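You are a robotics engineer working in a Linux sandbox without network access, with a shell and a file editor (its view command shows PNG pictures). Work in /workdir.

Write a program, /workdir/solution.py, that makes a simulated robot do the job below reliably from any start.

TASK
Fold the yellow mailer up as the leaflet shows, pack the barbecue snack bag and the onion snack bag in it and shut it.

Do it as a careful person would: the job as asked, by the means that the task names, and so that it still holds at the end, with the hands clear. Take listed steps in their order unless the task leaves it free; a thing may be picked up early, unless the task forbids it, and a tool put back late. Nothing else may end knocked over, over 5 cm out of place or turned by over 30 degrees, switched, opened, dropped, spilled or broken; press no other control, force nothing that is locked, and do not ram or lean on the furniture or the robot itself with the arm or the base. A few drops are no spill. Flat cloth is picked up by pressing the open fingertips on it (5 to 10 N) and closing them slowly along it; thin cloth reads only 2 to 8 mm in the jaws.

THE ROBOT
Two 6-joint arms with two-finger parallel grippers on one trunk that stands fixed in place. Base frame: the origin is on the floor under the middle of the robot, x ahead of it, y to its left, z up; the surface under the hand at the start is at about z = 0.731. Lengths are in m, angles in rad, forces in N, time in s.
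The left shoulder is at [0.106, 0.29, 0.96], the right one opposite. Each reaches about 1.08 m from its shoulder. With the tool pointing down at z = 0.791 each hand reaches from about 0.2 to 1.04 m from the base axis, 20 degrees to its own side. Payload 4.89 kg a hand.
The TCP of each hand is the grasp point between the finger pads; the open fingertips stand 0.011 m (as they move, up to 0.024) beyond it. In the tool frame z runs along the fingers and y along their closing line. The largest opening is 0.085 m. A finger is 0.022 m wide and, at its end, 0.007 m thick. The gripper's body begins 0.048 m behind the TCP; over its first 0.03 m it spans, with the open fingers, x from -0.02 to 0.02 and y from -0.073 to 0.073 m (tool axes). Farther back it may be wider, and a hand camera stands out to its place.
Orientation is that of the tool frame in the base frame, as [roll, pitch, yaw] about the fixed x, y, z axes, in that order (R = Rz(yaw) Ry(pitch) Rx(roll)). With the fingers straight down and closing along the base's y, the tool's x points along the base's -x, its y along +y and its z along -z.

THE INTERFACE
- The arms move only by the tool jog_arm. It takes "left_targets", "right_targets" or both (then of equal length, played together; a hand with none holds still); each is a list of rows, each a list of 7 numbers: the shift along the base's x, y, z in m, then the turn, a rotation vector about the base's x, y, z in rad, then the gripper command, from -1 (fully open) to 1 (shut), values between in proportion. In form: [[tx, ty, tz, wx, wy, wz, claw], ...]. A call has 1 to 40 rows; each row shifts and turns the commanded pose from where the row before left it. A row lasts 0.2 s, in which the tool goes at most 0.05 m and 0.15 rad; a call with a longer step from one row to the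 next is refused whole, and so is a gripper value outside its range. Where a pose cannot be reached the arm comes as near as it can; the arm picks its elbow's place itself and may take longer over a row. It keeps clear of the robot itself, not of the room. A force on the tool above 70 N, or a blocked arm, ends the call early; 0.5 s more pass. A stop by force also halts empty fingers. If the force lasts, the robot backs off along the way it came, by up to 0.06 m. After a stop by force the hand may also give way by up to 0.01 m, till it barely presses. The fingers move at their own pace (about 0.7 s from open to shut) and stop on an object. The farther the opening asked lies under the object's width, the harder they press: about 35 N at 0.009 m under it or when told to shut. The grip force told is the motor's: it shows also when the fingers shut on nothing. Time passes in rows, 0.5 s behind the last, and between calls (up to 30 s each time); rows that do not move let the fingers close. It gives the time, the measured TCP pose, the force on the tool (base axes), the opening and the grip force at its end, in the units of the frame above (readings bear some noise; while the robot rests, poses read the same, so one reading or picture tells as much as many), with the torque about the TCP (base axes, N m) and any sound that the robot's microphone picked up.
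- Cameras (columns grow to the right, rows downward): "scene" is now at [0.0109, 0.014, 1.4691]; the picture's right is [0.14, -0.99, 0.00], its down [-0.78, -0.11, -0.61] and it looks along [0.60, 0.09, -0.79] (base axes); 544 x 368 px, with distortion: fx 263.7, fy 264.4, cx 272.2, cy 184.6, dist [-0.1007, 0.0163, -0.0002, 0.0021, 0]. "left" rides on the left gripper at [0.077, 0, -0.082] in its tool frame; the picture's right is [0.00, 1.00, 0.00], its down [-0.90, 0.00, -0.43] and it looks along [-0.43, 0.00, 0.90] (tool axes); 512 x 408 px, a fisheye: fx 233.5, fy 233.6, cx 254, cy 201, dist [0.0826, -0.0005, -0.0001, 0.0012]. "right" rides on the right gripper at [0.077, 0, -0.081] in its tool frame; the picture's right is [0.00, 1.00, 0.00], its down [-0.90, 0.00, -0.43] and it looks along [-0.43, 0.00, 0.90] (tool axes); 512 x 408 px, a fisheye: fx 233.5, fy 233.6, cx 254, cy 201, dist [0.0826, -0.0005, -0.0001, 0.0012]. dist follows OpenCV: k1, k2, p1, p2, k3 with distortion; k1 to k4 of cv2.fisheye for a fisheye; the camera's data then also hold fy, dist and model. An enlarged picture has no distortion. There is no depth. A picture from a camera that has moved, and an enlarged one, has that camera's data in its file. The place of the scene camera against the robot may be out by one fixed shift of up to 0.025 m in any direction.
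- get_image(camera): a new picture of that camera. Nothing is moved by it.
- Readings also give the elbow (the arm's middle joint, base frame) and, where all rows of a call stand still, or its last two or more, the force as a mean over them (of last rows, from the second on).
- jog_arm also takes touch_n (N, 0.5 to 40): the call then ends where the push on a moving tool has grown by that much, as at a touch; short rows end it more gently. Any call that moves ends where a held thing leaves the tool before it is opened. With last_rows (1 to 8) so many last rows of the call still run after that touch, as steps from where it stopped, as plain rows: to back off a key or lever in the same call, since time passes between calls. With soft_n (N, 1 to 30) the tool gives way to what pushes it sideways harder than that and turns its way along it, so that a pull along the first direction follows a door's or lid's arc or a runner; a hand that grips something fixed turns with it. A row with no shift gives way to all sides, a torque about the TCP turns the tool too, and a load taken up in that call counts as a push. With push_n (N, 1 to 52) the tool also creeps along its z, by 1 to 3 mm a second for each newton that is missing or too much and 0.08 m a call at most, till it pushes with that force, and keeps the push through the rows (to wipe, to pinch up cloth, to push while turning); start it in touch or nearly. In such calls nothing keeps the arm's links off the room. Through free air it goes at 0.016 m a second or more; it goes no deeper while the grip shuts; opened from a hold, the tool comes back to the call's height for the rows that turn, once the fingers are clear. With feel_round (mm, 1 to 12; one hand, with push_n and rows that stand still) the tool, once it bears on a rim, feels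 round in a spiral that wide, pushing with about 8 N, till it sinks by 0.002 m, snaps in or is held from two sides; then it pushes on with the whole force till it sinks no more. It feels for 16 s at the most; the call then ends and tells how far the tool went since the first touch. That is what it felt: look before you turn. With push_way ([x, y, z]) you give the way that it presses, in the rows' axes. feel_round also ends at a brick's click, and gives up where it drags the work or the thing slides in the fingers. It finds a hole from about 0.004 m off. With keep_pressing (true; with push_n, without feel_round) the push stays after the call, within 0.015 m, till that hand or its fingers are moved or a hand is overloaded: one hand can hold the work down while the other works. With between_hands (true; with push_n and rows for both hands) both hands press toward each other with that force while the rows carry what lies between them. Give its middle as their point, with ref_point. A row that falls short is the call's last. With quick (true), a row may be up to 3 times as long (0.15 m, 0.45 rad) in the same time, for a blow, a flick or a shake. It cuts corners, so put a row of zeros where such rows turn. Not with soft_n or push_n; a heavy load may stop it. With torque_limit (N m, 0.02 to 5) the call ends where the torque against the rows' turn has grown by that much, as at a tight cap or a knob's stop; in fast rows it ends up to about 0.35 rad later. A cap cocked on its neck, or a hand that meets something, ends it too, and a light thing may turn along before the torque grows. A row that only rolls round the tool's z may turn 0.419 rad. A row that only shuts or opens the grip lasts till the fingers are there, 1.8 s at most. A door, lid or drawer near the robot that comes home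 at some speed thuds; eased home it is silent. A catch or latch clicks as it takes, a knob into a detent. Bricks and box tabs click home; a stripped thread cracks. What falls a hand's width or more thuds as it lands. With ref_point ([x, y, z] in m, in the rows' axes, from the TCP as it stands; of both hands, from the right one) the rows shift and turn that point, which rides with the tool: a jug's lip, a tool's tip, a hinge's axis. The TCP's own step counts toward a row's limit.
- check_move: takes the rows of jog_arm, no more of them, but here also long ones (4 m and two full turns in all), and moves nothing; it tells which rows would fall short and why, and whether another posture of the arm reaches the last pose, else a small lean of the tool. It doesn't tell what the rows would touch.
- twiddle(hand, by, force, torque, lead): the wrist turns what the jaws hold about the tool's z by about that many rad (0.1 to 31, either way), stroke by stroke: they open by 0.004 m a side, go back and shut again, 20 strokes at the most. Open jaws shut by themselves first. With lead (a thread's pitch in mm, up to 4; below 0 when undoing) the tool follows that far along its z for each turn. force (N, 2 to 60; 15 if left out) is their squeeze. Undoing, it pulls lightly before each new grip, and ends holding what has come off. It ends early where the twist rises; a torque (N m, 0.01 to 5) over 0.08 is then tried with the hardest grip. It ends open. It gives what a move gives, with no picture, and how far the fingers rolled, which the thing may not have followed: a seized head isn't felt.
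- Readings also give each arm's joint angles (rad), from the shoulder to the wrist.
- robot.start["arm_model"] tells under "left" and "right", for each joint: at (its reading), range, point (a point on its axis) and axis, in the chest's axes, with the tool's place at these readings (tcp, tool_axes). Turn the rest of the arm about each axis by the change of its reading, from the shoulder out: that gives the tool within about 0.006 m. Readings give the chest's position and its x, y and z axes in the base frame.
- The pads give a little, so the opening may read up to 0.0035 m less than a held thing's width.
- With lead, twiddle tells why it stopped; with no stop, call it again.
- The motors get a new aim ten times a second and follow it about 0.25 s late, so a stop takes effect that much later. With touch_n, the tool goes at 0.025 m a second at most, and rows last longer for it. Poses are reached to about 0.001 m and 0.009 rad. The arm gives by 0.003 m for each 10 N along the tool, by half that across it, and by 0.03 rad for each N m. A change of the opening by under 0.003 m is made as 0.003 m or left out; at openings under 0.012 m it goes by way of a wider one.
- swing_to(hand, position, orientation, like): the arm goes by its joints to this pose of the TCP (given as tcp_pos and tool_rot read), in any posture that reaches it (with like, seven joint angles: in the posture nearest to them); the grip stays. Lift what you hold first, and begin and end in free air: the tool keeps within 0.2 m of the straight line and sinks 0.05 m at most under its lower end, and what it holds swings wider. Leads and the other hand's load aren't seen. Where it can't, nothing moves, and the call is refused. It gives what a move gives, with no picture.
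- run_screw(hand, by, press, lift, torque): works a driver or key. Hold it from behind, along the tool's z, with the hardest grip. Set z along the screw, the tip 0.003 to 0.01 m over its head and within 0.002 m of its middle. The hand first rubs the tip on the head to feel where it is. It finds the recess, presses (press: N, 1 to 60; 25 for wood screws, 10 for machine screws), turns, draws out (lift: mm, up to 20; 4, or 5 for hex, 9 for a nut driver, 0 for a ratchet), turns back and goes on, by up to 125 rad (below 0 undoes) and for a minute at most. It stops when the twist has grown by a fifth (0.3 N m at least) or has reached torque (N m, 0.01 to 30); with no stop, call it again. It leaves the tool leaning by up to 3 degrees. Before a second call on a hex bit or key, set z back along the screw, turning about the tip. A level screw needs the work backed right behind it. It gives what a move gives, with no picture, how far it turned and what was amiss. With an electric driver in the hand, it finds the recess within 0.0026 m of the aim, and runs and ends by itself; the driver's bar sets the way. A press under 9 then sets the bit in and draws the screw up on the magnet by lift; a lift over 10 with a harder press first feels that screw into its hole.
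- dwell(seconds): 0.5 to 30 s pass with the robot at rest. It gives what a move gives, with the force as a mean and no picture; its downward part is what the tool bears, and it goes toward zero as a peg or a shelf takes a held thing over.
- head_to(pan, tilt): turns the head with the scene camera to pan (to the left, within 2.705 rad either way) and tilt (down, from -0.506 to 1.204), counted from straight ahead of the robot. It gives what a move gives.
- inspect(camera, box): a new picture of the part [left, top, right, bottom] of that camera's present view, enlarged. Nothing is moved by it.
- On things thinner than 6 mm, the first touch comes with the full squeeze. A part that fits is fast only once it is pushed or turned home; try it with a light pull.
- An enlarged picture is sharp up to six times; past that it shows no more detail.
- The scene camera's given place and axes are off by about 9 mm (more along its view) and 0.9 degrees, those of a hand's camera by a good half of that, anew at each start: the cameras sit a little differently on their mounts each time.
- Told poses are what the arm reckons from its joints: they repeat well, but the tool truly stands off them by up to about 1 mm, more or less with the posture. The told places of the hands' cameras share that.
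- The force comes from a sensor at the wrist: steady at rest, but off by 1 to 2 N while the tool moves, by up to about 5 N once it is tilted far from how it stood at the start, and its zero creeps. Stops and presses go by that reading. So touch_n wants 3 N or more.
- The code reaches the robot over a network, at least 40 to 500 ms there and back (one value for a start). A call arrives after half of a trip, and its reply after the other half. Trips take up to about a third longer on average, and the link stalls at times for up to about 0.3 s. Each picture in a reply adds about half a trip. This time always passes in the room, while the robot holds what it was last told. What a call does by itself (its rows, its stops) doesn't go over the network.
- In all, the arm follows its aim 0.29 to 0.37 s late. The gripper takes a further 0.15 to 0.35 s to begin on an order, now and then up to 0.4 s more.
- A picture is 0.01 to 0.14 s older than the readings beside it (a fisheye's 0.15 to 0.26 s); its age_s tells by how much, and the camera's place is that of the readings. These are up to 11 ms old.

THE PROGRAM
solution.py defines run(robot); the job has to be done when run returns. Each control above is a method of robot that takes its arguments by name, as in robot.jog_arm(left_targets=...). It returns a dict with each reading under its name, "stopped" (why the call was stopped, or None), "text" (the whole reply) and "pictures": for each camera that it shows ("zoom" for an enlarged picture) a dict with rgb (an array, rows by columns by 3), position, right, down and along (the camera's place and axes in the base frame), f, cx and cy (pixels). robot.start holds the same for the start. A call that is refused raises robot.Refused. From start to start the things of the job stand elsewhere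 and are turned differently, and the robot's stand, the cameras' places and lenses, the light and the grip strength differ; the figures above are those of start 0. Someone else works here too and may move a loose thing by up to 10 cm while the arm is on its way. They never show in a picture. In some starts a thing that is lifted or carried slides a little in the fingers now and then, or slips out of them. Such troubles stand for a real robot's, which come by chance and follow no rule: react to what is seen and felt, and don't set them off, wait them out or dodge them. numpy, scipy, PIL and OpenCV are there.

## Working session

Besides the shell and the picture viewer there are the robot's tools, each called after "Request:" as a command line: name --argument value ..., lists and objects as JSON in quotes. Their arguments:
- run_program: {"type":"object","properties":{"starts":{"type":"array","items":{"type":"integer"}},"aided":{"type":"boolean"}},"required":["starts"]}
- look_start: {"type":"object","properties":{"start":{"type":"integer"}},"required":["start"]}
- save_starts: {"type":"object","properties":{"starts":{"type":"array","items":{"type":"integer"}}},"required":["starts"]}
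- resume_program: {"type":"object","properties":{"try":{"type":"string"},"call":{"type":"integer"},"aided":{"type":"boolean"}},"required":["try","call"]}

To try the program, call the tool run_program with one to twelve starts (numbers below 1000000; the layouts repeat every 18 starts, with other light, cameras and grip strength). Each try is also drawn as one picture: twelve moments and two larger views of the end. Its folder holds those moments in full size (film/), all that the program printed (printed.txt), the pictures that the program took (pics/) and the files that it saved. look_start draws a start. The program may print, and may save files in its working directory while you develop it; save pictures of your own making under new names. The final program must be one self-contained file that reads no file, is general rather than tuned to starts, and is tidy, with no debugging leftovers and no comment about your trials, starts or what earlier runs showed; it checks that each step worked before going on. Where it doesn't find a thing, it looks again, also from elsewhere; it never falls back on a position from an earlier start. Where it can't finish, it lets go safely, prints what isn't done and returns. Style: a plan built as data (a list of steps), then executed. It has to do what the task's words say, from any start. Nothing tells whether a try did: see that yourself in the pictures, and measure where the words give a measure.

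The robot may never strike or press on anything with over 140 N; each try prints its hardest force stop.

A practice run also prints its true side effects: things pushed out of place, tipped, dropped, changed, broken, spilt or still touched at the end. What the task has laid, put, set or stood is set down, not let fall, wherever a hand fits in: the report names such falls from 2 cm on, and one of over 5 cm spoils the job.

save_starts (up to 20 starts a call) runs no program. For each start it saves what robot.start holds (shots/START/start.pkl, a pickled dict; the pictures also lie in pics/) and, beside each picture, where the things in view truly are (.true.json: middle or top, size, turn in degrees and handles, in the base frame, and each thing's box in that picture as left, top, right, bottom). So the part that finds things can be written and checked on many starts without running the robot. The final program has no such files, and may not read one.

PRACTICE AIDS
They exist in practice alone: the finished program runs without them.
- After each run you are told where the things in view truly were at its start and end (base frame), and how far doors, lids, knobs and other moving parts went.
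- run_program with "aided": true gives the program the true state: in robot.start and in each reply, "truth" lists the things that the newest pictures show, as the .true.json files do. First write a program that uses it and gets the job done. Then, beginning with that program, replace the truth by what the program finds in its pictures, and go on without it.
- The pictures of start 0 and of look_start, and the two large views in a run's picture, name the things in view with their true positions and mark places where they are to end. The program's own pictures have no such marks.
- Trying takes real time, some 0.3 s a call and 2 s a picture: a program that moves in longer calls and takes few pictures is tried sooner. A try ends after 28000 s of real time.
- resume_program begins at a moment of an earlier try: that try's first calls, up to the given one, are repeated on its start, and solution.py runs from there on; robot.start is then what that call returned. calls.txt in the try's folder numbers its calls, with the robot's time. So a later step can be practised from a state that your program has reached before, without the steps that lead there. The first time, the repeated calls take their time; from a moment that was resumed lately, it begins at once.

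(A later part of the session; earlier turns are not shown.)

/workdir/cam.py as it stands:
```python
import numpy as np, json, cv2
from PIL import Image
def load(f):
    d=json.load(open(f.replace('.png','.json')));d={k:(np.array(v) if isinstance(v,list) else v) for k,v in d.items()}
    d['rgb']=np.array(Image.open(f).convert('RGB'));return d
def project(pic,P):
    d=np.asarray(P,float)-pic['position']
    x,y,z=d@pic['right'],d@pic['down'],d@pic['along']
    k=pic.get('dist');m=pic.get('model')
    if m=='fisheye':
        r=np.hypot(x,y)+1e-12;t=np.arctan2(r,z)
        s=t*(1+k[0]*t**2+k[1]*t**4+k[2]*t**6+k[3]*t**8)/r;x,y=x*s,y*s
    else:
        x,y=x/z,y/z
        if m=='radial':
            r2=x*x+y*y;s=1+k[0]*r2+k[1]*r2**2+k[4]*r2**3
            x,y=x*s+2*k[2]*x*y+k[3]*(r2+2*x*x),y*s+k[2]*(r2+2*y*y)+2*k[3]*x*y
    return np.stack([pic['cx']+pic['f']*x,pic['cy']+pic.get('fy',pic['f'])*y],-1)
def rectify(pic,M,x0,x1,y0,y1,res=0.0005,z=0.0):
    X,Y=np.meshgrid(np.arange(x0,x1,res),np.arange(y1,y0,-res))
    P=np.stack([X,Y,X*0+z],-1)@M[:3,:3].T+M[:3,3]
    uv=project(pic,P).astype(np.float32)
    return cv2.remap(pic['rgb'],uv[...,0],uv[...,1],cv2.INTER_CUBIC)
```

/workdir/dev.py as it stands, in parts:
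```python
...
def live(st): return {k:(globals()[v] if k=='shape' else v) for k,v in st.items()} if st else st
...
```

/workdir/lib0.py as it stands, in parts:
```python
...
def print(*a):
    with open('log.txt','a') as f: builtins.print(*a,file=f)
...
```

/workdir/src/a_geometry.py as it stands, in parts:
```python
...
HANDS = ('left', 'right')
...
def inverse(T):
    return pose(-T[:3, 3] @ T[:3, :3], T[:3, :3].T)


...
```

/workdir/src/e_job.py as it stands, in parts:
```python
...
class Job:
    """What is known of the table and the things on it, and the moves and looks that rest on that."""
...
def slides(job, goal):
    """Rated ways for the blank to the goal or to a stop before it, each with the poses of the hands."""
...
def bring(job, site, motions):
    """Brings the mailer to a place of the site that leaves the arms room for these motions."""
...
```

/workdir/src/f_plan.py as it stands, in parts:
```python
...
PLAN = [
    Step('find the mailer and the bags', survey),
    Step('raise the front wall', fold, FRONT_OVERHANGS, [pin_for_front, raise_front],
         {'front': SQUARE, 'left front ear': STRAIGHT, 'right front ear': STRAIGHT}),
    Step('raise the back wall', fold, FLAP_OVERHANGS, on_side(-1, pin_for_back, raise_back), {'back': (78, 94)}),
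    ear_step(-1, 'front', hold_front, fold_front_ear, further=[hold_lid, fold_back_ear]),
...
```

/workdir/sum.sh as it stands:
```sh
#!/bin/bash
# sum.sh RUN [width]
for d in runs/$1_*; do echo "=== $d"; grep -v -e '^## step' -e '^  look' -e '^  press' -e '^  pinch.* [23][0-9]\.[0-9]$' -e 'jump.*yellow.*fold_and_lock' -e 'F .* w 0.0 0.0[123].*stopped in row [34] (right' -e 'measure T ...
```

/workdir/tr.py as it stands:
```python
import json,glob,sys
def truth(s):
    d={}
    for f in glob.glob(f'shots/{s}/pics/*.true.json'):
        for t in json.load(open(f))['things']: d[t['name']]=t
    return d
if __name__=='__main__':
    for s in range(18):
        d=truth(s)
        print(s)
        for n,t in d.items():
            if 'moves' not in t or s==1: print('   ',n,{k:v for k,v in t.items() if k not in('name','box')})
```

Request:
run_program --starts '[55,58,42,44,49,50,53,36]' --aided true

```text
start 55: the program ran to its end; ended at 771 s after 368 calls; force stops 0; side effects: none; picture: runs/072_start55/film.png
truly, at the start (base frame, m): yellow mailer middle [0.578, 0.194, 0.733], turned -92.0 degrees; barbecue snack bag middle [0.612, -0.114, 0.8], turned -38.0 degrees; yellow mailer inside top [0.582, 0.194, 0.734], turned -92.0 degrees; onion snack bag middle [0.652, -0.062, 0.8], turned -37.0 degrees; yellow mailer left front ear middle [0.492, 0.306, 0.733], turned to -0.0 degrees (shut 90.0, open 0.0); yellow mailer left outer wall middle [0.582, 0.316, 0.733], turned to 0.0 degrees (shut 90.0, open 0.0); yellow mailer left wall top middle [0.584, 0.354, 0.733], turned to -0.0 degrees (shut 90.0, open 0.0); yellow mailer left inner wall middle [0.585, 0.392, 0.733], turned to -0.0 degrees (shut 90.0, open 0.0); yellow mailer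 front wall middle [0.486, 0.197, 0.733], turned to -0.0 degrees (shut 90.0, open 0.0); yellow mailer left back ear middle [0.672, 0.299, 0.733], turned to 0.0 degrees (shut 90.0, open 0.0); bag spout middle [0.792, -0.236, 0.765], turned -86.0 degrees; yellow mailer back wall middle [0.67, 0.19, 0.733], turned to 0.0 degrees (shut 90.0, open 0.0); spacer sleeve middle [0.851, -0.303, 0.8], turned -86.0 degrees; wooden bag holder middle [0.631, -0.088, 0.757], turned -38.0 degrees; yellow mailer right front ear middle [0.483, 0.089, 0.733], turned to -0.0 degrees (shut 90.0, open 0.0); yellow mailer left lid wing middle [0.765, 0.291, 0.733], turned to -0.0 degrees (shut 90.0, open 0.0)
truly, at the end (base frame, m): wooden bag holder middle [0.631, -0.087, 0.756], turned -38.0 degrees; yellow mailer left wall top middle [0.572, 0.319, 0.805], turned to 88.4 degrees (shut 90.0, open 0.0); yellow mailer left lid wing middle [0.569, 0.314, 0.776], turned to 89.2 degrees (shut 90.0, open 0.0); yellow mailer left outer wall middle [0.573, 0.321, 0.769], turned to 89.6 degrees (shut 90.0, open 0.0); yellow mailer left inner wall middle [0.57, 0.317, 0.77], turned to 91.0 degrees (shut 90.0, open 0.0); yellow mailer right wall top middle [0.488, 0.174, 0.805], turned to 89.0 degrees (shut 90.0, open 0.0); yellow mailer front wall middle [0.481, 0.275, 0.769], turned to 89.3 degrees (shut 90.0, open 0.0); yellow mailer tuck flap middle [0.483, 0.274, 0.768], turned to 88.5 degrees (shut 90.0, open 0.0); yellow mailer lid middle [0.53, 0.247, 0.803], turned to 91.1 degrees (shut 90.0, open 0.0); bag spout middle [0.792, -0.236, 0.765], turned -86.0 degrees; yellow mailer right outer wall middle [0.487, 0.172, 0.769], turned to 89.6 degrees (shut 90.0, open 0.0); yellow mailer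 right lid wing middle [0.491, 0.179, 0.776], turned to 89.3 degrees (shut 90.0, open 0.0); yellow mailer right inner wall middle [0.489, 0.177, 0.77], turned to 90.5 degrees (shut 90.0, open 0.0); yellow mailer right front ear middle [0.461, 0.19, 0.768], turned to 89.5 degrees (shut 90.0, open 0.0); yellow mailer back wall middle [0.578, 0.219, 0.769], turned to 91.0 degrees (shut 90.0, open 0.0); spacer sleeve middle [0.851, -0.303, 0.8], turned -86.0 degrees
truly, parts that move: yellow mailer left front ear turns from 90 (shut) to 0 (open) degrees: -0 at the start, -27.7 to 148 on the way, 89.5 at the end; yellow mailer left outer wall turns from 90 (shut) to 0 (open) degrees: 0 at the start, 0 to 90.3 on the way, 89.6 at the end; yellow mailer left wall top turns from 90 (shut) to 0 (open) degrees: -0 at the start, -0 to 104 on the way, 88.4 at the end; yellow mailer left inner wall turns from 90 (shut) to 0 (open) degrees: -0 at the start, -0 to 103.8 on the way, 91 at the end; yellow mailer front wall turns from 90 (shut) to 0 (open) degrees: -0 at the start, -0 to 150.1 on the way, 89.3 at the end; yellow mailer left back ear turns from 90 (shut) to 0 (open) degrees: 0 at the start, -12 to 153.4 on the way, 89.5 at the end; yellow mailer back wall turns from 90 (shut) to 0 (open) degrees: 0 at the start, 0 to 146.4 on the way, 91 at the end; yellow mailer right front ear turns from 90 (shut) to 0 (open) degrees: -0 at the start, -27.7 to 142 on the way, 89.5 at the end
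The mailer is folded up, packed and shut.

start 58: the program ran to its end; ended at 772 s after 382 calls; force stops 0; side effects: none; picture: runs/072_start58/film.png
truly, at the start (base frame, m): yellow mailer middle [0.637, 0.327, 0.734], turned -80.0 degrees; barbecue snack bag middle [0.721, -0.083, 0.8], turned 37.0 degrees; yellow mailer inside top [0.641, 0.327, 0.735], turned -80.0 degrees; onion snack bag middle [0.682, -0.03, 0.8], turned 37.0 degrees; yellow mailer left front ear middle [0.528, 0.417, 0.734], turned to -0.0 degrees (shut 90.0, open 0.0); yellow mailer front wall middle [0.547, 0.31, 0.734], turned to 0.0 degrees (shut 90.0, open 0.0); yellow mailer left outer wall middle [0.615, 0.447, 0.734], turned to -0.0 degrees (shut 90.0, open 0.0); yellow mailer left wall top middle [0.608, 0.484, 0.734], turned to 0.0 degrees (shut 90.0, open 0.0); yellow mailer left inner wall middle [0.601, 0.521, 0.734], turned to 0.0 degrees (shut 90.0, open 0.0); yellow mailer right front ear middle [0.567, 0.204, 0.734], turned to -0.0 degrees (shut 90.0, open 0.0); yellow mailer left back ear middle [0.706, 0.449, 0.734], turned to 0.0 degrees (shut 90.0, open 0.0); yellow mailer back wall middle [0.727, 0.343, 0.734], turned to -0.0 degrees (shut 90.0, open 0.0); yellow mailer right outer wall middle [0.659, 0.207, 0.734], turned to -0.0 degrees (shut 90.0, open 0.0); yellow mailer right wall top middle [0.665, 0.169, 0.734], turned to 0.0 degrees (shut 90.0, open 0.0); yellow mailer left lid wing middle [0.798, 0.463, 0.734], turned to 0.0 degrees (shut 90.0, open 0.0); yellow mailer right back ear middle [0.745, 0.236, 0.734], turned to 0.0 degrees (shut 90.0, open 0.0)
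truly, at the end (base frame, m): wooden bag holder middle [0.702, -0.056, 0.757], turned 37.0 degrees; yellow mailer left wall top middle [0.563, 0.366, 0.806], turned to 88.6 degrees (shut 90.0, open 0.0); yellow mailer right wall top middle [0.523, 0.203, 0.806], turned to 88.7 degrees (shut 90.0, open 0.0); yellow mailer left front ear middle [0.532, 0.373, 0.769], turned to 89.5 degrees (shut 90.0, open 0.0); yellow mailer left outer wall middle [0.564, 0.368, 0.771], turned to 89.6 degrees (shut 90.0, open 0.0); yellow mailer left lid wing middle [0.562, 0.36, 0.777], turned to 89.2 degrees (shut 90.0, open 0.0); yellow mailer left inner wall middle [0.562, 0.363, 0.771], turned to 90.8 degrees (shut 90.0, open 0.0); yellow mailer right outer wall middle [0.522, 0.201, 0.771], turned to 89.6 degrees (shut 90.0, open 0.0); yellow mailer right lid wing middle [0.524, 0.209, 0.777], turned to 89.3 degrees (shut 90.0, open 0.0); yellow mailer right inner wall middle [0.523, 0.206, 0.771], turned to 90.7 degrees (shut 90.0, open 0.0); yellow mailer right front ear middle [0.492, 0.211, 0.769], turned to 89.5 degrees (shut 90.0, open 0.0); yellow mailer lid middle [0.543, 0.284, 0.804], turned to 91.1 degrees (shut 90.0, open 0.0); yellow mailer front wall middle [0.488, 0.298, 0.77], turned to 89.3 degrees (shut 90.0, open 0.0); yellow mailer tuck flap middle [0.49, 0.298, 0.769], turned to 88.6 degrees (shut 90.0, open 0.0); yellow mailer back wall middle [0.596, 0.271, 0.77], turned to 91.1 degrees (shut 90.0, open 0.0); bag spout middle [0.892, -0.207, 0.766], turned -78.0 degrees
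truly, parts that move: yellow mailer left front ear turns from 90 (shut) to 0 (open) degrees: -0 at the start, -27.7 to 145.4 on the way, 89.5 at the end; yellow mailer front wall turns from 90 (shut) to 0 (open) degrees: 0 at the start, 0 to 150.4 on the way, 89.3 at the end; yellow mailer left outer wall turns from 90 (shut) to 0 (open) degrees: -0 at the start, -0 to 90.3 on the way, 89.6 at the end; yellow mailer left wall top turns from 90 (shut) to 0 (open) degrees: 0 at the start, 0 to 104.1 on the way, 88.6 at the end; yellow mailer left inner wall turns from 90 (shut) to 0 (open) degrees: 0 at the start, 0 to 106 on the way, 90.8 at the end; yellow mailer right front ear turns from 90 (shut) to 0 (open) degrees: -0 at the start, -27.7 to 147.2 on the way, 89.5 at the end; yellow mailer left back ear turns from 90 (shut) to 0 (open) degrees: 0 at the start, -15 to 154.4 on the way, 89.5 at the end; yellow mailer back wall turns from 90 (shut) to 0 (open) degrees: -0 at the start, -0 to 147.9 on the way, 91.1 at the end
The mailer is folded up, packed and shut.

start 42: the program ran to its end; ended at 809 s after 401 calls; force stops 0; side effects: none; picture: runs/072_start42/film.png
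truly, at the start (base frame, m): yellow mailer middle [0.712, 0.142, 0.734], turned -157.0 degrees; barbecue snack bag middle [0.683, -0.22, 0.8], turned 139.0 degrees; yellow mailer inside top [0.713, 0.138, 0.735], turned -157.0 degrees; onion snack bag middle [0.64, -0.27, 0.8], turned 139.0 degrees; wooden bag holder middle [0.662, -0.245, 0.757], turned 139.0 degrees; yellow mailer right front ear middle [0.577, 0.183, 0.734], turned to -0.0 degrees (shut 90.0, open 0.0); yellow mailer front wall middle [0.676, 0.226, 0.734], turned to 0.0 degrees (shut 90.0, open 0.0); yellow mailer right outer wall middle [0.599, 0.094, 0.734], turned to -0.0 degrees (shut 90.0, open 0.0); yellow mailer right wall top middle [0.564, 0.08, 0.734], turned to -0.0 degrees (shut 90.0, open 0.0); yellow mailer right inner wall middle [0.529, 0.065, 0.734], turned to 0.0 degrees (shut 90.0, open 0.0); yellow mailer right lid wing middle [0.686, -0.068, 0.734], turned to 0.0 degrees (shut 90.0, open 0.0); yellow mailer right back ear middle [0.647, 0.016, 0.734], turned to 0.0 degrees (shut 90.0, open 0.0); yellow mailer left front ear middle [0.777, 0.267, 0.734], turned to -0.0 degrees (shut 90.0, open 0.0); yellow mailer back wall middle [0.747, 0.057, 0.734], turned to -0.0 degrees (shut 90.0, open 0.0); bag spout middle [0.824, -0.407, 0.766], turned -96.0 degrees; yellow mailer left outer wall middle [0.824, 0.189, 0.734], turned to -0.0 degrees (shut 90.0, open 0.0)
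truly, at the end (base frame, m): wooden bag holder middle [0.662, -0.245, 0.757], turned 139.0 degrees; yellow mailer left wall top middle [0.684, 0.227, 0.806], turned to 88.8 degrees (shut 90.0, open 0.0); yellow mailer left outer wall middle [0.685, 0.228, 0.77], turned to 89.6 degrees (shut 90.0, open 0.0); yellow mailer left lid wing middle [0.681, 0.221, 0.777], turned to 89.2 degrees (shut 90.0, open 0.0); yellow mailer left inner wall middle [0.682, 0.224, 0.77], turned to 90.7 degrees (shut 90.0, open 0.0); yellow mailer right wall top middle [0.6, 0.081, 0.806], turned to 88.7 degrees (shut 90.0, open 0.0); yellow mailer lid middle [0.642, 0.154, 0.804], turned to 91.1 degrees (shut 90.0, open 0.0); yellow mailer front wall middle [0.593, 0.182, 0.769], turned to 89.3 degrees (shut 90.0, open 0.0); yellow mailer tuck flap middle [0.595, 0.181, 0.769], turned to 88.5 degrees (shut 90.0, open 0.0); yellow mailer right outer wall middle [0.599, 0.079, 0.77], turned to 89.6 degrees (shut 90.0, open 0.0); yellow mailer right lid wing middle [0.603, 0.086, 0.776], turned to 89.3 degrees (shut 90.0, open 0.0); yellow mailer right inner wall middle [0.601, 0.084, 0.77], turned to 90.7 degrees (shut 90.0, open 0.0); bag spout middle [0.824, -0.407, 0.766], turned -96.0 degrees; yellow mailer right front ear middle [0.573, 0.097, 0.768], turned to 89.5 degrees (shut 90.0, open 0.0); yellow mailer back wall middle [0.69, 0.126, 0.77], turned to 91.0 degrees (shut 90.0, open 0.0); spacer sleeve middle [0.872, -0.482, 0.8], turned -96.0 degrees
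truly, parts that move: yellow mailer right front ear turns from 90 (shut) to 0 (open) degrees: -0 at the start, -27.7 to 144.4 on the way, 89.5 at the end; yellow mailer front wall turns from 90 (shut) to 0 (open) degrees: 0 at the start, 0 to 150.1 on the way, 89.3 at the end; yellow mailer right outer wall turns from 90 (shut) to 0 (open) degrees: -0 at the start, -0 to 90.3 on the way, 89.6 at the end; yellow mailer right wall top turns from 90 (shut) to 0 (open) degrees: -0 at the start, -0.1 to 103 on the way, 88.7 at the end; yellow mailer right inner wall turns from 90 (shut) to 0 (open) degrees: 0 at the start, 0 to 105.2 on the way, 90.7 at the end; yellow mailer right lid wing turns from 90 (shut) to 0 (open) degrees: 0 at the start, -0.2 to 154.8 on the way, 89.3 at the end; yellow mailer right back ear turns from 90 (shut) to 0 (open) degrees: 0 at the start, -13 to 153.7 on the way, 89.5 at the end; yellow mailer left front ear turns from 90 (shut) to 0 (open) degrees: -0 at the start, -27.7 to 149.3 on the way, 89.5 at the end
shut the lid: the card has not come to its angle
The mailer is folded up, packed and shut.

start 44: the program ran to its end; ended at 866 s after 410 calls; force stops 0; side effects: none; picture: runs/072_start44/film.png
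truly, at the start (base frame, m): yellow mailer middle [0.79, 0.194, 0.733], turned -140.0 degrees; barbecue snack bag middle [0.678, -0.162, 0.799], turned 135.0 degrees; yellow mailer inside top [0.792, 0.191, 0.734], turned -140.0 degrees; onion snack bag middle [0.631, -0.209, 0.799], turned 135.0 degrees; yellow mailer front wall middle [0.731, 0.265, 0.733], turned to 0.0 degrees (shut 90.0, open 0.0); yellow mailer left front ear middle [0.815, 0.333, 0.733], turned to -0.0 degrees (shut 90.0, open 0.0); wooden bag holder middle [0.655, -0.185, 0.756], turned 135.0 degrees; yellow mailer right front ear middle [0.649, 0.194, 0.733], turned to -0.0 degrees (shut 90.0, open 0.0); yellow mailer left outer wall middle [0.883, 0.273, 0.733], turned to -0.0 degrees (shut 90.0, open 0.0); yellow mailer left wall top middle [0.913, 0.297, 0.733], turned to 0.0 degrees (shut 90.0, open 0.0); yellow mailer left inner wall middle [0.942, 0.322, 0.733], turned to 0.0 degrees (shut 90.0, open 0.0); yellow mailer right outer wall middle [0.696, 0.116, 0.733], turned to -0.0 degrees (shut 90.0, open 0.0); yellow mailer left back ear middle [0.931, 0.195, 0.733], turned to 0.0 degrees (shut 90.0, open 0.0); yellow mailer back wall middle [0.849, 0.124, 0.733], turned to -0.0 degrees (shut 90.0, open 0.0); yellow mailer right wall top middle [0.667, 0.092, 0.733], turned to 0.0 degrees (shut 90.0, open 0.0); bag spout middle [0.801, -0.423, 0.765], turned -100.0 degrees
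truly, at the end (base frame, m): yellow mailer middle [0.672, 0.181, 0.733], turned -110.0 degrees; wooden bag holder middle [0.655, -0.185, 0.756], turned 135.0 degrees; yellow mailer left wall top middle [0.7, 0.26, 0.805], turned to 88.3 degrees (shut 90.0, open 0.0); yellow mailer left front ear middle [0.671, 0.271, 0.768], turned to 89.5 degrees (shut 90.0, open 0.0); yellow mailer left outer wall middle [0.701, 0.262, 0.769], turned to 89.6 degrees (shut 90.0, open 0.0); yellow mailer left lid wing middle [0.699, 0.254, 0.776], turned to 89.2 degrees (shut 90.0, open 0.0); yellow mailer left inner wall middle [0.699, 0.257, 0.77], turned to 91.1 degrees (shut 90.0, open 0.0); yellow mailer lid middle [0.672, 0.181, 0.803], turned to 91.1 degrees (shut 90.0, open 0.0); bag spout middle [0.801, -0.423, 0.765], turned -100.0 degrees; yellow mailer front wall middle [0.619, 0.201, 0.769], turned to 89.3 degrees (shut 90.0, open 0.0); yellow mailer tuck flap middle [0.621, 0.2, 0.768], turned to 88.6 degrees (shut 90.0, open 0.0); yellow mailer back wall middle [0.724, 0.163, 0.769], turned to 91.1 degrees (shut 90.0, open 0.0); spacer sleeve middle [0.843, -0.501, 0.8], turned -100.0 degrees; yellow mailer right wall top middle [0.643, 0.103, 0.805], turned to 87.9 degrees (shut 90.0, open 0.0); yellow mailer right outer wall middle [0.642, 0.101, 0.769], turned to 89.6 degrees (shut 90.0, open 0.0); yellow mailer right lid wing middle [0.646, 0.108, 0.776], turned to 89.3 degrees (shut 90.0, open 0.0)
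truly, parts that move: yellow mailer front wall turns from 90 (shut) to 0 (open) degrees: 0 at the start, 0 to 149.7 on the way, 89.3 at the end; yellow mailer left front ear turns from 90 (shut) to 0 (open) degrees: -0 at the start, -27.7 to 145.9 on the way, 89.5 at the end; yellow mailer right front ear turns from 90 (shut) to 0 (open) degrees: -0 at the start, -27.7 to 146.4 on the way, 89.5 at the end; yellow mailer left outer wall turns from 90 (shut) to 0 (open) degrees: -0 at the start, -0 to 90.3 on the way, 89.6 at the end; yellow mailer left wall top turns from 90 (shut) to 0 (open) degrees: 0 at the start, 0 to 103.7 on the way, 88.3 at the end; yellow mailer left inner wall turns from 90 (shut) to 0 (open) degrees: 0 at the start, 0 to 106.4 on the way, 91.1 at the end; yellow mailer right outer wall turns from 90 (shut) to 0 (open) degrees: -0 at the start, -0 to 90.3 on the way, 89.6 at the end; yellow mailer left back ear turns from 90 (shut) to 0 (open) degrees: 0 at the start, -13 to 153.8 on the way, 89.5 at the end
The mailer is folded up, packed and shut.

start 49: the program ran to its end; ended at 839 s after 376 calls; force stops 0; side effects: none; picture: runs/072_start49/film.png
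truly, at the start (base frame, m): yellow mailer middle [0.649, 0.031, 0.734], turned -105.0 degrees; barbecue snack bag middle [0.675, -0.269, 0.799], turned 85.0 degrees; yellow mailer inside top [0.653, 0.03, 0.735], turned -105.0 degrees; onion snack bag middle [0.609, -0.263, 0.799], turned 85.0 degrees; yellow mailer left inner wall middle [0.699, 0.222, 0.734], turned to 0.0 degrees (shut 90.0, open 0.0); yellow mailer left wall top middle [0.689, 0.186, 0.734], turned to 0.0 degrees (shut 90.0, open 0.0); yellow mailer left outer wall middle [0.68, 0.149, 0.734], turned to -0.0 degrees (shut 90.0, open 0.0); yellow mailer left back ear middle [0.764, 0.113, 0.734], turned to 0.0 degrees (shut 90.0, open 0.0); wooden bag holder middle [0.642, -0.266, 0.757], turned 85.0 degrees; yellow mailer left front ear middle [0.589, 0.158, 0.734], turned to -0.0 degrees (shut 90.0, open 0.0); bag spout middle [0.771, -0.448, 0.766], turned -96.0 degrees; yellow mailer left lid wing middle [0.853, 0.086, 0.734], turned to 0.0 degrees (shut 90.0, open 0.0); spacer sleeve middle [0.818, -0.523, 0.8], turned -96.0 degrees; yellow mailer right inner wall middle [0.599, -0.161, 0.734], turned to 0.0 degrees (shut 90.0, open 0.0); yellow mailer back wall middle [0.738, 0.008, 0.734], turned to -0.0 degrees (shut 90.0, open 0.0); yellow mailer front wall middle [0.561, 0.054, 0.734], turned to 0.0 degrees (shut 90.0, open 0.0)
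truly, at the end (base frame, m): wooden bag holder middle [0.642, -0.266, 0.757], turned 85.0 degrees; yellow mailer left wall top middle [0.647, 0.21, 0.806], turned to 88.7 degrees (shut 90.0, open 0.0); yellow mailer left outer wall middle [0.648, 0.212, 0.77], turned to 89.6 degrees (shut 90.0, open 0.0); yellow mailer left lid wing middle [0.644, 0.205, 0.776], turned to 89.2 degrees (shut 90.0, open 0.0); yellow mailer left inner wall middle [0.646, 0.208, 0.77], turned to 90.7 degrees (shut 90.0, open 0.0); yellow mailer right wall top middle [0.555, 0.07, 0.806], turned to 88.6 degrees (shut 90.0, open 0.0); yellow mailer lid middle [0.601, 0.14, 0.804], turned to 91.1 degrees (shut 90.0, open 0.0); yellow mailer front wall middle [0.554, 0.171, 0.769], turned to 89.3 degrees (shut 90.0, open 0.0); yellow mailer tuck flap middle [0.556, 0.17, 0.769], turned to 88.6 degrees (shut 90.0, open 0.0); yellow mailer right outer wall middle [0.554, 0.068, 0.77], turned to 89.6 degrees (shut 90.0, open 0.0); yellow mailer right lid wing middle [0.559, 0.075, 0.776], turned to 89.3 degrees (shut 90.0, open 0.0); yellow mailer right inner wall middle [0.557, 0.073, 0.77], turned to 90.9 degrees (shut 90.0, open 0.0); yellow mailer right front ear middle [0.529, 0.088, 0.768], turned to 89.5 degrees (shut 90.0, open 0.0); bag spout middle [0.771, -0.448, 0.766], turned -96.0 degrees; yellow mailer back wall middle [0.647, 0.11, 0.77], turned to 91.1 degrees (shut 90.0, open 0.0)
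truly, parts that move: yellow mailer left inner wall turns from 90 (shut) to 0 (open) degrees: 0 at the start, 0 to 104 on the way, 90.7 at the end; yellow mailer left wall top turns from 90 (shut) to 0 (open) degrees: 0 at the start, 0 to 103.8 on the way, 88.7 at the end; yellow mailer left outer wall turns from 90 (shut) to 0 (open) degrees: -0 at the start, -0 to 90.4 on the way, 89.6 at the end; yellow mailer left back ear turns from 90 (shut) to 0 (open) degrees: 0 at the start, -12.8 to 156.8 on the way, 89.5 at the end; yellow mailer left front ear turns from 90 (shut) to 0 (open) degrees: -0 at the start, -27.7 to 148.4 on the way, 89.5 at the end; yellow mailer left lid wing turns from 90 (shut) to 0 (open) degrees: 0 at the start, -0.1 to 157.6 on the way, 89.2 at the end; yellow mailer right inner wall turns from 90 (shut) to 0 (open) degrees: 0 at the start, 0 to 106.1 on the way, 90.9 at the end; yellow mailer back wall turns from 90 (shut) to 0 (open) degrees: -0 at the start, -0 to 146.8 on the way, 91.1 at the end
The mailer is folded up, packed and shut.

start 50: the program ran to its end; ended at 808 s after 387 calls; force stops 0; side effects: none; picture: runs/072_start50/film.png
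truly, at the start (base frame, m): yellow mailer middle [0.515, 0.271, 0.734], turned -100.0 degrees; barbecue snack bag middle [0.529, -0.093, 0.799], turned -10.0 degrees; yellow mailer inside top [0.519, 0.271, 0.735], turned -100.0 degrees; onion snack bag middle [0.541, -0.028, 0.799], turned -10.0 degrees; yellow mailer left outer wall middle [0.537, 0.392, 0.734], turned to -0.0 degrees (shut 90.0, open 0.0); yellow mailer left front ear middle [0.446, 0.394, 0.734], turned to -0.0 degrees (shut 90.0, open 0.0); wooden bag holder middle [0.535, -0.061, 0.757], turned -10.0 degrees; yellow mailer left wall top middle [0.544, 0.429, 0.734], turned to 0.0 degrees (shut 90.0, open 0.0); yellow mailer front wall middle [0.425, 0.288, 0.734], turned to 0.0 degrees (shut 90.0, open 0.0); yellow mailer left inner wall middle [0.55, 0.466, 0.734], turned to 0.0 degrees (shut 90.0, open 0.0); yellow mailer left back ear middle [0.623, 0.362, 0.734], turned to 0.0 degrees (shut 90.0, open 0.0); yellow mailer back wall middle [0.606, 0.255, 0.734], turned to -0.0 degrees (shut 90.0, open 0.0); yellow mailer right inner wall middle [0.48, 0.077, 0.734], turned to 0.0 degrees (shut 90.0, open 0.0); yellow mailer right front ear middle [0.407, 0.181, 0.734], turned to -0.0 degrees (shut 90.0, open 0.0); yellow mailer right outer wall middle [0.494, 0.151, 0.734], turned to -0.0 degrees (shut 90.0, open 0.0); yellow mailer right wall top middle [0.487, 0.114, 0.734], turned to 0.0 degrees (shut 90.0, open 0.0)
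truly, at the end (base frame, m): wooden bag holder middle [0.535, -0.061, 0.757], turned -10.0 degrees; yellow mailer right wall top middle [0.479, 0.164, 0.806], turned to 89.2 degrees (shut 90.0, open 0.0); yellow mailer left wall top middle [0.527, 0.325, 0.806], turned to 88.3 degrees (shut 90.0, open 0.0); yellow mailer left front ear middle [0.497, 0.333, 0.768], turned to 89.5 degrees (shut 90.0, open 0.0); yellow mailer right outer wall middle [0.478, 0.162, 0.77], turned to 89.6 degrees (shut 90.0, open 0.0); yellow mailer right lid wing middle [0.481, 0.17, 0.776], turned to 89.3 degrees (shut 90.0, open 0.0); yellow mailer right inner wall middle [0.48, 0.167, 0.77], turned to 90.2 degrees (shut 90.0, open 0.0); yellow mailer right front ear middle [0.449, 0.173, 0.768], turned to 89.5 degrees (shut 90.0, open 0.0); yellow mailer left lid wing middle [0.526, 0.319, 0.776], turned to 89.2 degrees (shut 90.0, open 0.0); yellow mailer left outer wall middle [0.528, 0.327, 0.77], turned to 89.6 degrees (shut 90.0, open 0.0); yellow mailer left inner wall middle [0.526, 0.322, 0.77], turned to 91.2 degrees (shut 90.0, open 0.0); yellow mailer front wall middle [0.449, 0.261, 0.769], turned to 89.3 degrees (shut 90.0, open 0.0); yellow mailer tuck flap middle [0.451, 0.26, 0.769], turned to 88.6 degrees (shut 90.0, open 0.0); yellow mailer lid middle [0.503, 0.244, 0.804], turned to 91.1 degrees (shut 90.0, open 0.0); bag spout middle [0.735, -0.201, 0.766], turned -81.0 degrees; yellow mailer back wall middle [0.556, 0.228, 0.77], turned to 91.0 degrees (shut 90.0, open 0.0)
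truly, parts that move: yellow mailer left outer wall turns from 90 (shut) to 0 (open) degrees: -0 at the start, -0 to 90.4 on the way, 89.6 at the end; yellow mailer left front ear turns from 90 (shut) to 0 (open) degrees: -0 at the start, -27.7 to 145.5 on the way, 89.5 at the end; yellow mailer left wall top turns from 90 (shut) to 0 (open) degrees: 0 at the start, 0 to 103.9 on the way, 88.3 at the end; yellow mailer front wall turns from 90 (shut) to 0 (open) degrees: 0 at the start, 0 to 149.9 on the way, 89.3 at the end; yellow mailer left inner wall turns from 90 (shut) to 0 (open) degrees: 0 at the start, 0 to 106.1 on the way, 91.2 at the end; yellow mailer left back ear turns from 90 (shut) to 0 (open) degrees: 0 at the start, -12.8 to 157.5 on the way, 89.5 at the end; yellow mailer back wall turns from 90 (shut) to 0 (open) degrees: -0 at the start, -0 to 146.8 on the way, 91 at the end; yellow mailer right inner wall turns from 90 (shut) to 0 (open) degrees: 0 at the start, 0 to 105.6 on the way, 90.2 at the end
The mailer is folded up, packed and shut.

start 53: the program ran to its end; ended at 768 s after 365 calls; force stops 0; side effects: none; picture: runs/072_start53/film.png
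truly, at the start (base frame, m): yellow mailer middle [0.522, 0.227, 0.735], turned -92.0 degrees; barbecue snack bag middle [0.494, -0.138, 0.801], turned -59.0 degrees; yellow mailer inside top [0.526, 0.227, 0.736], turned -92.0 degrees; onion snack bag middle [0.551, -0.105, 0.801], turned -59.0 degrees; yellow mailer left back ear middle [0.616, 0.333, 0.735], turned to 0.0 degrees (shut 90.0, open 0.0); yellow mailer left inner wall middle [0.529, 0.425, 0.735], turned to 0.0 degrees (shut 90.0, open 0.0); yellow mailer left lid wing middle [0.709, 0.326, 0.735], turned to 0.0 degrees (shut 90.0, open 0.0); yellow mailer left wall top middle [0.527, 0.388, 0.735], turned to 0.0 degrees (shut 90.0, open 0.0); yellow mailer left outer wall middle [0.526, 0.349, 0.735], turned to -0.0 degrees (shut 90.0, open 0.0); wooden bag holder middle [0.522, -0.122, 0.758], turned -59.0 degrees; yellow mailer back wall middle [0.614, 0.224, 0.735], turned to -0.0 degrees (shut 90.0, open 0.0); yellow mailer lid middle [0.705, 0.221, 0.735], turned to -0.0 degrees (shut 90.0, open 0.0); yellow mailer left front ear middle [0.435, 0.339, 0.735], turned to -0.0 degrees (shut 90.0, open 0.0); yellow mailer right inner wall middle [0.515, 0.029, 0.735], turned to 0.0 degrees (shut 90.0, open 0.0); yellow mailer tuck flap middle [0.792, 0.218, 0.735], turned to -0.0 degrees (shut 90.0, open 0.0); mailer leaflet middle [0.959, 0.298, 0.867], turned -90.0 degrees
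truly, at the end (base frame, m): wooden bag holder middle [0.522, -0.122, 0.758], turned -59.0 degrees; yellow mailer left wall top middle [0.497, 0.318, 0.808], turned to 88.8 degrees (shut 90.0, open 0.0); yellow mailer left lid wing middle [0.495, 0.313, 0.778], turned to 89.2 degrees (shut 90.0, open 0.0); yellow mailer left outer wall middle [0.498, 0.32, 0.772], turned to 89.6 degrees (shut 90.0, open 0.0); yellow mailer left inner wall middle [0.496, 0.316, 0.772], turned to 90.6 degrees (shut 90.0, open 0.0); yellow mailer right wall top middle [0.417, 0.171, 0.808], turned to 88.8 degrees (shut 90.0, open 0.0); yellow mailer front wall middle [0.408, 0.272, 0.771], turned to 89.3 degrees (shut 90.0, open 0.0); yellow mailer tuck flap middle [0.409, 0.271, 0.77], turned to 88.6 degrees (shut 90.0, open 0.0); yellow mailer lid middle [0.457, 0.245, 0.805], turned to 91.1 degrees (shut 90.0, open 0.0); yellow mailer right outer wall middle [0.416, 0.169, 0.772], turned to 89.6 degrees (shut 90.0, open 0.0); yellow mailer right lid wing middle [0.421, 0.176, 0.778], turned to 89.3 degrees (shut 90.0, open 0.0); yellow mailer right inner wall middle [0.419, 0.174, 0.772], turned to 90.7 degrees (shut 90.0, open 0.0); yellow mailer right front ear middle [0.39, 0.186, 0.77], turned to 89.5 degrees (shut 90.0, open 0.0); bag spout middle [0.722, -0.312, 0.767], turned -86.0 degrees; yellow mailer back wall middle [0.506, 0.218, 0.772], turned to 91.1 degrees (shut 90.0, open 0.0)
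truly, parts that move: yellow mailer left back ear turns from 90 (shut) to 0 (open) degrees: 0 at the start, -12.8 to 156.1 on the way, 89.5 at the end; yellow mailer left inner wall turns from 90 (shut) to 0 (open) degrees: 0 at the start, 0 to 98.1 on the way, 90.6 at the end; yellow mailer left lid wing turns from 90 (shut) to 0 (open) degrees: 0 at the start, -0.4 to 158.5 on the way, 89.2 at the end; yellow mailer left wall top turns from 90 (shut) to 0 (open) degrees: 0 at the start, 0 to 104 on the way, 88.8 at the end; yellow mailer left outer wall turns from 90 (shut) to 0 (open) degrees: -0 at the start, -0 to 90.4 on the way, 89.6 at the end; yellow mailer back wall turns from 90 (shut) to 0 (open) degrees: -0 at the start, -0 to 146.8 on the way, 91.1 at the end; yellow mailer lid turns from 90 (shut) to 0 (open) degrees: -0 at the start, -0 to 91.1 on the way, 91.1 at the end; yellow mailer left front ear turns from 90 (shut) to 0 (open) degrees: -0 at the start, -27.7 to 146.5 on the way, 89.5 at the end
The mailer is folded up, packed and shut.

start 36: the program ran to its end; ended at 791 s after 390 calls; force stops 1, the hardest at 103 N; side effects: none; picture: runs/072_start36/film.png
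truly, at the start (base frame, m): yellow mailer middle [0.519, 0.26, 0.739], turned -25.0 degrees; barbecue snack bag middle [0.618, -0.052, 0.805], turned 11.0 degrees; yellow mailer inside top [0.521, 0.264, 0.74], turned -25.0 degrees; onion snack bag middle [0.605, 0.013, 0.805], turned 11.0 degrees; yellow mailer left back ear middle [0.459, 0.388, 0.739], turned to 0.0 degrees (shut 90.0, open 0.0); yellow mailer left lid wing middle [0.502, 0.471, 0.739], turned to 0.0 degrees (shut 90.0, open 0.0); wooden bag holder middle [0.611, -0.02, 0.762], turned 11.0 degrees; yellow mailer back wall middle [0.558, 0.344, 0.739], turned to -0.0 degrees (shut 90.0, open 0.0); yellow mailer lid middle [0.597, 0.426, 0.739], turned to 0.0 degrees (shut 90.0, open 0.0); yellow mailer left outer wall middle [0.409, 0.312, 0.739], turned to -0.0 degrees (shut 90.0, open 0.0); yellow mailer left wall top middle [0.374, 0.328, 0.739], turned to -0.0 degrees (shut 90.0, open 0.0); yellow mailer left inner wall middle [0.34, 0.344, 0.739], turned to -0.0 degrees (shut 90.0, open 0.0); bag spout middle [0.735, -0.199, 0.771], turned -86.0 degrees; yellow mailer tuck flap middle [0.634, 0.505, 0.739], turned to -0.0 degrees (shut 90.0, open 0.0); yellow mailer right front ear middle [0.58, 0.133, 0.739], turned to -0.0 degrees (shut 90.0, open 0.0); yellow mailer left front ear middle [0.383, 0.224, 0.739], turned to -0.0 degrees (shut 90.0, open 0.0)
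truly, at the end (base frame, m): yellow mailer middle [0.543, 0.286, 0.739], turned -103.0 degrees; wooden bag holder middle [0.611, -0.02, 0.762], turned 11.0 degrees; yellow mailer left wall top middle [0.562, 0.367, 0.812], turned to 88.5 degrees (shut 90.0, open 0.0); yellow mailer left front ear middle [0.532, 0.374, 0.774], turned to 89.5 degrees (shut 90.0, open 0.0); yellow mailer left outer wall middle [0.563, 0.369, 0.776], turned to 89.6 degrees (shut 90.0, open 0.0); yellow mailer left lid wing middle [0.561, 0.361, 0.782], turned to 89.2 degrees (shut 90.0, open 0.0); yellow mailer left inner wall middle [0.562, 0.364, 0.776], turned to 90.9 degrees (shut 90.0, open 0.0); bag spout middle [0.735, -0.199, 0.771], turned -86.0 degrees; yellow mailer front wall middle [0.488, 0.299, 0.775], turned to 89.3 degrees (shut 90.0, open 0.0); yellow mailer tuck flap middle [0.49, 0.298, 0.774], turned to 88.6 degrees (shut 90.0, open 0.0); yellow mailer lid middle [0.543, 0.286, 0.809], turned to 91.1 degrees (shut 90.0, open 0.0); yellow mailer right wall top middle [0.524, 0.204, 0.812], turned to 88.5 degrees (shut 90.0, open 0.0); yellow mailer right outer wall middle [0.523, 0.202, 0.776], turned to 89.6 degrees (shut 90.0, open 0.0); yellow mailer right lid wing middle [0.526, 0.21, 0.782], turned to 89.2 degrees (shut 90.0, open 0.0); yellow mailer right inner wall middle [0.524, 0.207, 0.776], turned to 91.0 degrees (shut 90.0, open 0.0); yellow mailer right front ear middle [0.493, 0.211, 0.774], turned to 89.5 degrees (shut 90.0, open 0.0)
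truly, parts that move: yellow mailer left back ear turns from 90 (shut) to 0 (open) degrees: 0 at the start, -13.3 to 151.4 on the way, 89.5 at the end; yellow mailer left lid wing turns from 90 (shut) to 0 (open) degrees: 0 at the start, -0.3 to 159.2 on the way, 89.2 at the end; yellow mailer back wall turns from 90 (shut) to 0 (open) degrees: -0 at the start, -0 to 147 on the way, 91.1 at the end; yellow mailer lid turns from 90 (shut) to 0 (open) degrees: 0 at the start, 0 to 91.1 on the way, 91.1 at the end; yellow mailer left outer wall turns from 90 (shut) to 0 (open) degrees: -0 at the start, -0 to 90.3 on the way, 89.6 at the end; yellow mailer left wall top turns from 90 (shut) to 0 (open) degrees: -0 at the start, -0 to 104.1 on the way, 88.5 at the end; yellow mailer left inner wall turns from 90 (shut) to 0 (open) degrees: -0 at the start, -0 to 106.2 on the way, 90.9 at the end; yellow mailer tuck flap turns from 90 (shut) to 0 (open) degrees: -0 at the start, -0 to 116.3 on the way, 88.6 at the end
raise the front wall: an arm fell short of its way (stopped in row 29 (left hand): the force on the tool passed its limit at 103 N (the readings are from after the stop); the commanded pose is now the measured one)
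The mailer is folded up, packed and shut.
```

```bash
cd /workdir && ./sum.sh 072 200
```

```text
=== runs/072_start36
     > 31 F [1.8, 0.8] w 0.0 0.0 stopped in row 29 (left hand): the force on the tool passed its limit at 103 N (the readings are from after the stop); the commanded pose is now the m
TROUBLE 31 an arm fell short of its way (stopped in row 29 (left hand): the force on the tool passed its limit at 103 N (the readings are from after the stop); the commanded pose is now the measured o
  measure False front=-1/None LfrontE=-1/0.0 RfrontE=0/-0.0
END t=790 back=91 front=89 LbackE=90 LfrontE=90 Linner=91 Lwing=89 Louter=90 Ltop=88 lid=91 RbackE=90 RfrontE=90 Rinner=91 Rwing=89 Router=90 Rtop=88 flap=89
BAGS ('bar', array([-27.,  -3.,  14.]), -90, 90) ('oni', array([32., -4., 32.]), -90, 62)
=== runs/072_start42
  measure False lid=83/None flap=86/None
TROUBLE 371 the card has not come to its angle ['fold']
END t=808 back=91 front=89 LbackE=90 LfrontE=90 Linner=91 Lwing=89 Louter=90 Ltop=89 lid=91 RbackE=90 RfrontE=90 Rinner=91 Rwing=89 Router=90 Rtop=89 flap=88
BAGS ('bar', array([-28.,  -2.,  15.]), 89, 90) ('oni', array([32., -5., 32.]), 89, 62)
=== runs/072_start44
     > 283 F [1.1, 1.3] w 0.036 0.0205 stopped in row 3 (right hand): the held thing left the tool; the commanded pose is now the measured one
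     > 284 F [1.0, 1.5] w 0.036 0.0187 stopped in row 4 (right hand): the held thing left the tool; the commanded pose is now the measured one
     > 285 F [0.8, 1.4] w 0.036 0.0225 stopped in row 3 (right hand): the held thing left the tool; the commanded pose is now the measured one
     > 286 F [0.9, 2.8] w 0.036 0.0225 stopped in row 5 (right hand): the held thing left the tool; the commanded pose is now the measured one
     > 287 F [1.1, 1.4] w 0.036 0.0205 stopped in row 4 (right hand): the held thing left the tool; the commanded pose is now the measured one
     > 288 F [0.9, 1.0] w 0.036 0.022 stopped in row 4 (right hand): the held thing left the tool; the commanded pose is now the measured one
     > 289 F [1.1, 0.8] w 0.036 0.0225 stopped in row 4 (right hand): the held thing left the tool; the commanded pose is now the measured one
END t=864 back=91 front=89 LbackE=90 LfrontE=90 Linner=91 Lwing=89 Louter=90 Ltop=88 lid=91 RbackE=90 RfrontE=90 Rinner=92 Rwing=89 Router=90 Rtop=88 flap=89
BAGS ('bar', array([-29.,  -5.,  15.]), 89, 90) ('oni', array([31., -7., 32.]), -90, 62)
=== runs/072_start49
END t=837 back=91 front=89 LbackE=90 LfrontE=90 Linner=91 Lwing=89 Louter=90 Ltop=89 lid=91 RbackE=90 RfrontE=90 Rinner=91 Rwing=89 Router=90 Rtop=89 flap=89
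BAGS ('bar', array([-28.,   3.,  14.]), 89, 90) ('oni', array([32., -4., 32.]), 89, 63)
=== runs/072_start50
     > 289 F [1.3, 1.3] w 0.0359 0.0228 stopped in row 3 (right hand): the held thing left the tool; the commanded pose is now the measured one
     > 290 F [0.8, 1.8] w 0.0359 0.0203 stopped in row 4 (right hand): the held thing left the tool; the commanded pose is now the measured one
END t=807 back=91 front=89 LbackE=90 LfrontE=90 Linner=91 Lwing=89 Louter=90 Ltop=88 lid=91 RbackE=90 RfrontE=90 Rinner=90 Rwing=89 Router=90 Rtop=89 flap=89
BAGS ('bar', array([-28.,  -3.,  14.]), -90, 90) ('oni', array([31., -5., 32.]), -90, 63)
=== runs/072_start53
END t=767 back=91 front=89 LbackE=90 LfrontE=90 Linner=91 Lwing=89 Louter=90 Ltop=89 lid=91 RbackE=90 RfrontE=90 Rinner=91 Rwing=89 Router=90 Rtop=89 flap=89
BAGS ('bar', array([-29.,  -2.,  14.]), -90, 90) ('oni', array([32., -2., 32.]), -90, 63)
=== runs/072_start55
END t=770 back=91 front=89 LbackE=90 LfrontE=90 Linner=91 Lwing=89 Louter=90 Ltop=88 lid=91 RbackE=90 RfrontE=90 Rinner=90 Rwing=89 Router=90 Rtop=89 flap=88
BAGS ('bar', array([-28.,   0.,  15.]), -90, 90) ('oni', array([32., -3., 33.]), -89, 62)
=== runs/072_start58
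END t=772 back=91 front=89 LbackE=90 LfrontE=90 Linner=91 Lwing=89 Louter=90 Ltop=89 lid=91 RbackE=90 RfrontE=90 Rinner=91 Rwing=89 Router=90 Rtop=89 flap=89
BAGS ('bar', array([-29.,  -5.,  15.]), -90, 90) ('oni', array([31., -9., 32.]), -90, 63)
```

```bash
cd /workdir && cat > t11.py <<'E'
exec(open('dev.py').read())
n,keep,w,aim,width=pickle.load(open('runs/072_start36/step01.pkl','rb'))
job=Job.__new__(Job)
for k,v in keep.items(): setattr(job,k,live(v) if isinstance(v,dict) and 'shape' in v else v)
class A: pass
job.arms=A();job.arms.aim=aim
def shift_mailer(job,goal):
    _,way,tips=max(slides(job,goal),key=itemgetter(0))
    for h in HANDS: print(h,(1000*(inverse(job.table)@way@tips[h])[:,:2,3]).round().T)
    d=np.max([np.linalg.norm(np.diff((way@tips[h])[:,:3,3],axis=0),axis=1) for h in HANDS],0);print('rows',np.cumsum(np.ceil(d/0.01)))
    raise SystemExit
bring(job,PLAN[1].site,PLAN[1].motions)
E
python3 t11.py; sed -n 28,34p runs/072_start36/calls.txt
```

```text
left [[ -13.  -26.  -38.  -50.  -61.  -73.  -84.  -95. -106. -116. -126. -136. -145. -153. -162. -169. -176. -183.]
 [ -12.  -14.  -16.  -16.  -16.  -16.  -15.  -13.  -11.   -8.   -5.   -1.    3.    7.   12.   17.   23.   29.]]
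right [[131. 135. 138. 141. 143. 144. 145. 145. 145. 144. 142. 140. 137. 133. 129. 125. 119. 113.]
 [246. 234. 222. 210. 198. 185. 172. 159. 146. 133. 120. 107.  93.  80.  67.  54.  42.  29.]]
rows [ 2.  4.  6.  8. 10. 12. 14. 16. 18. 20. 22. 24. 26. 28. 30. 32. 34.]
28 51.5 s jog_arm
29 53.3 s jog_arm
30 54.3 s jog_arm
31 60.7 s jog_arm
32 62.9 s jog_arm
33 65.1 s jog_arm
34 69.2 s jog_arm
```

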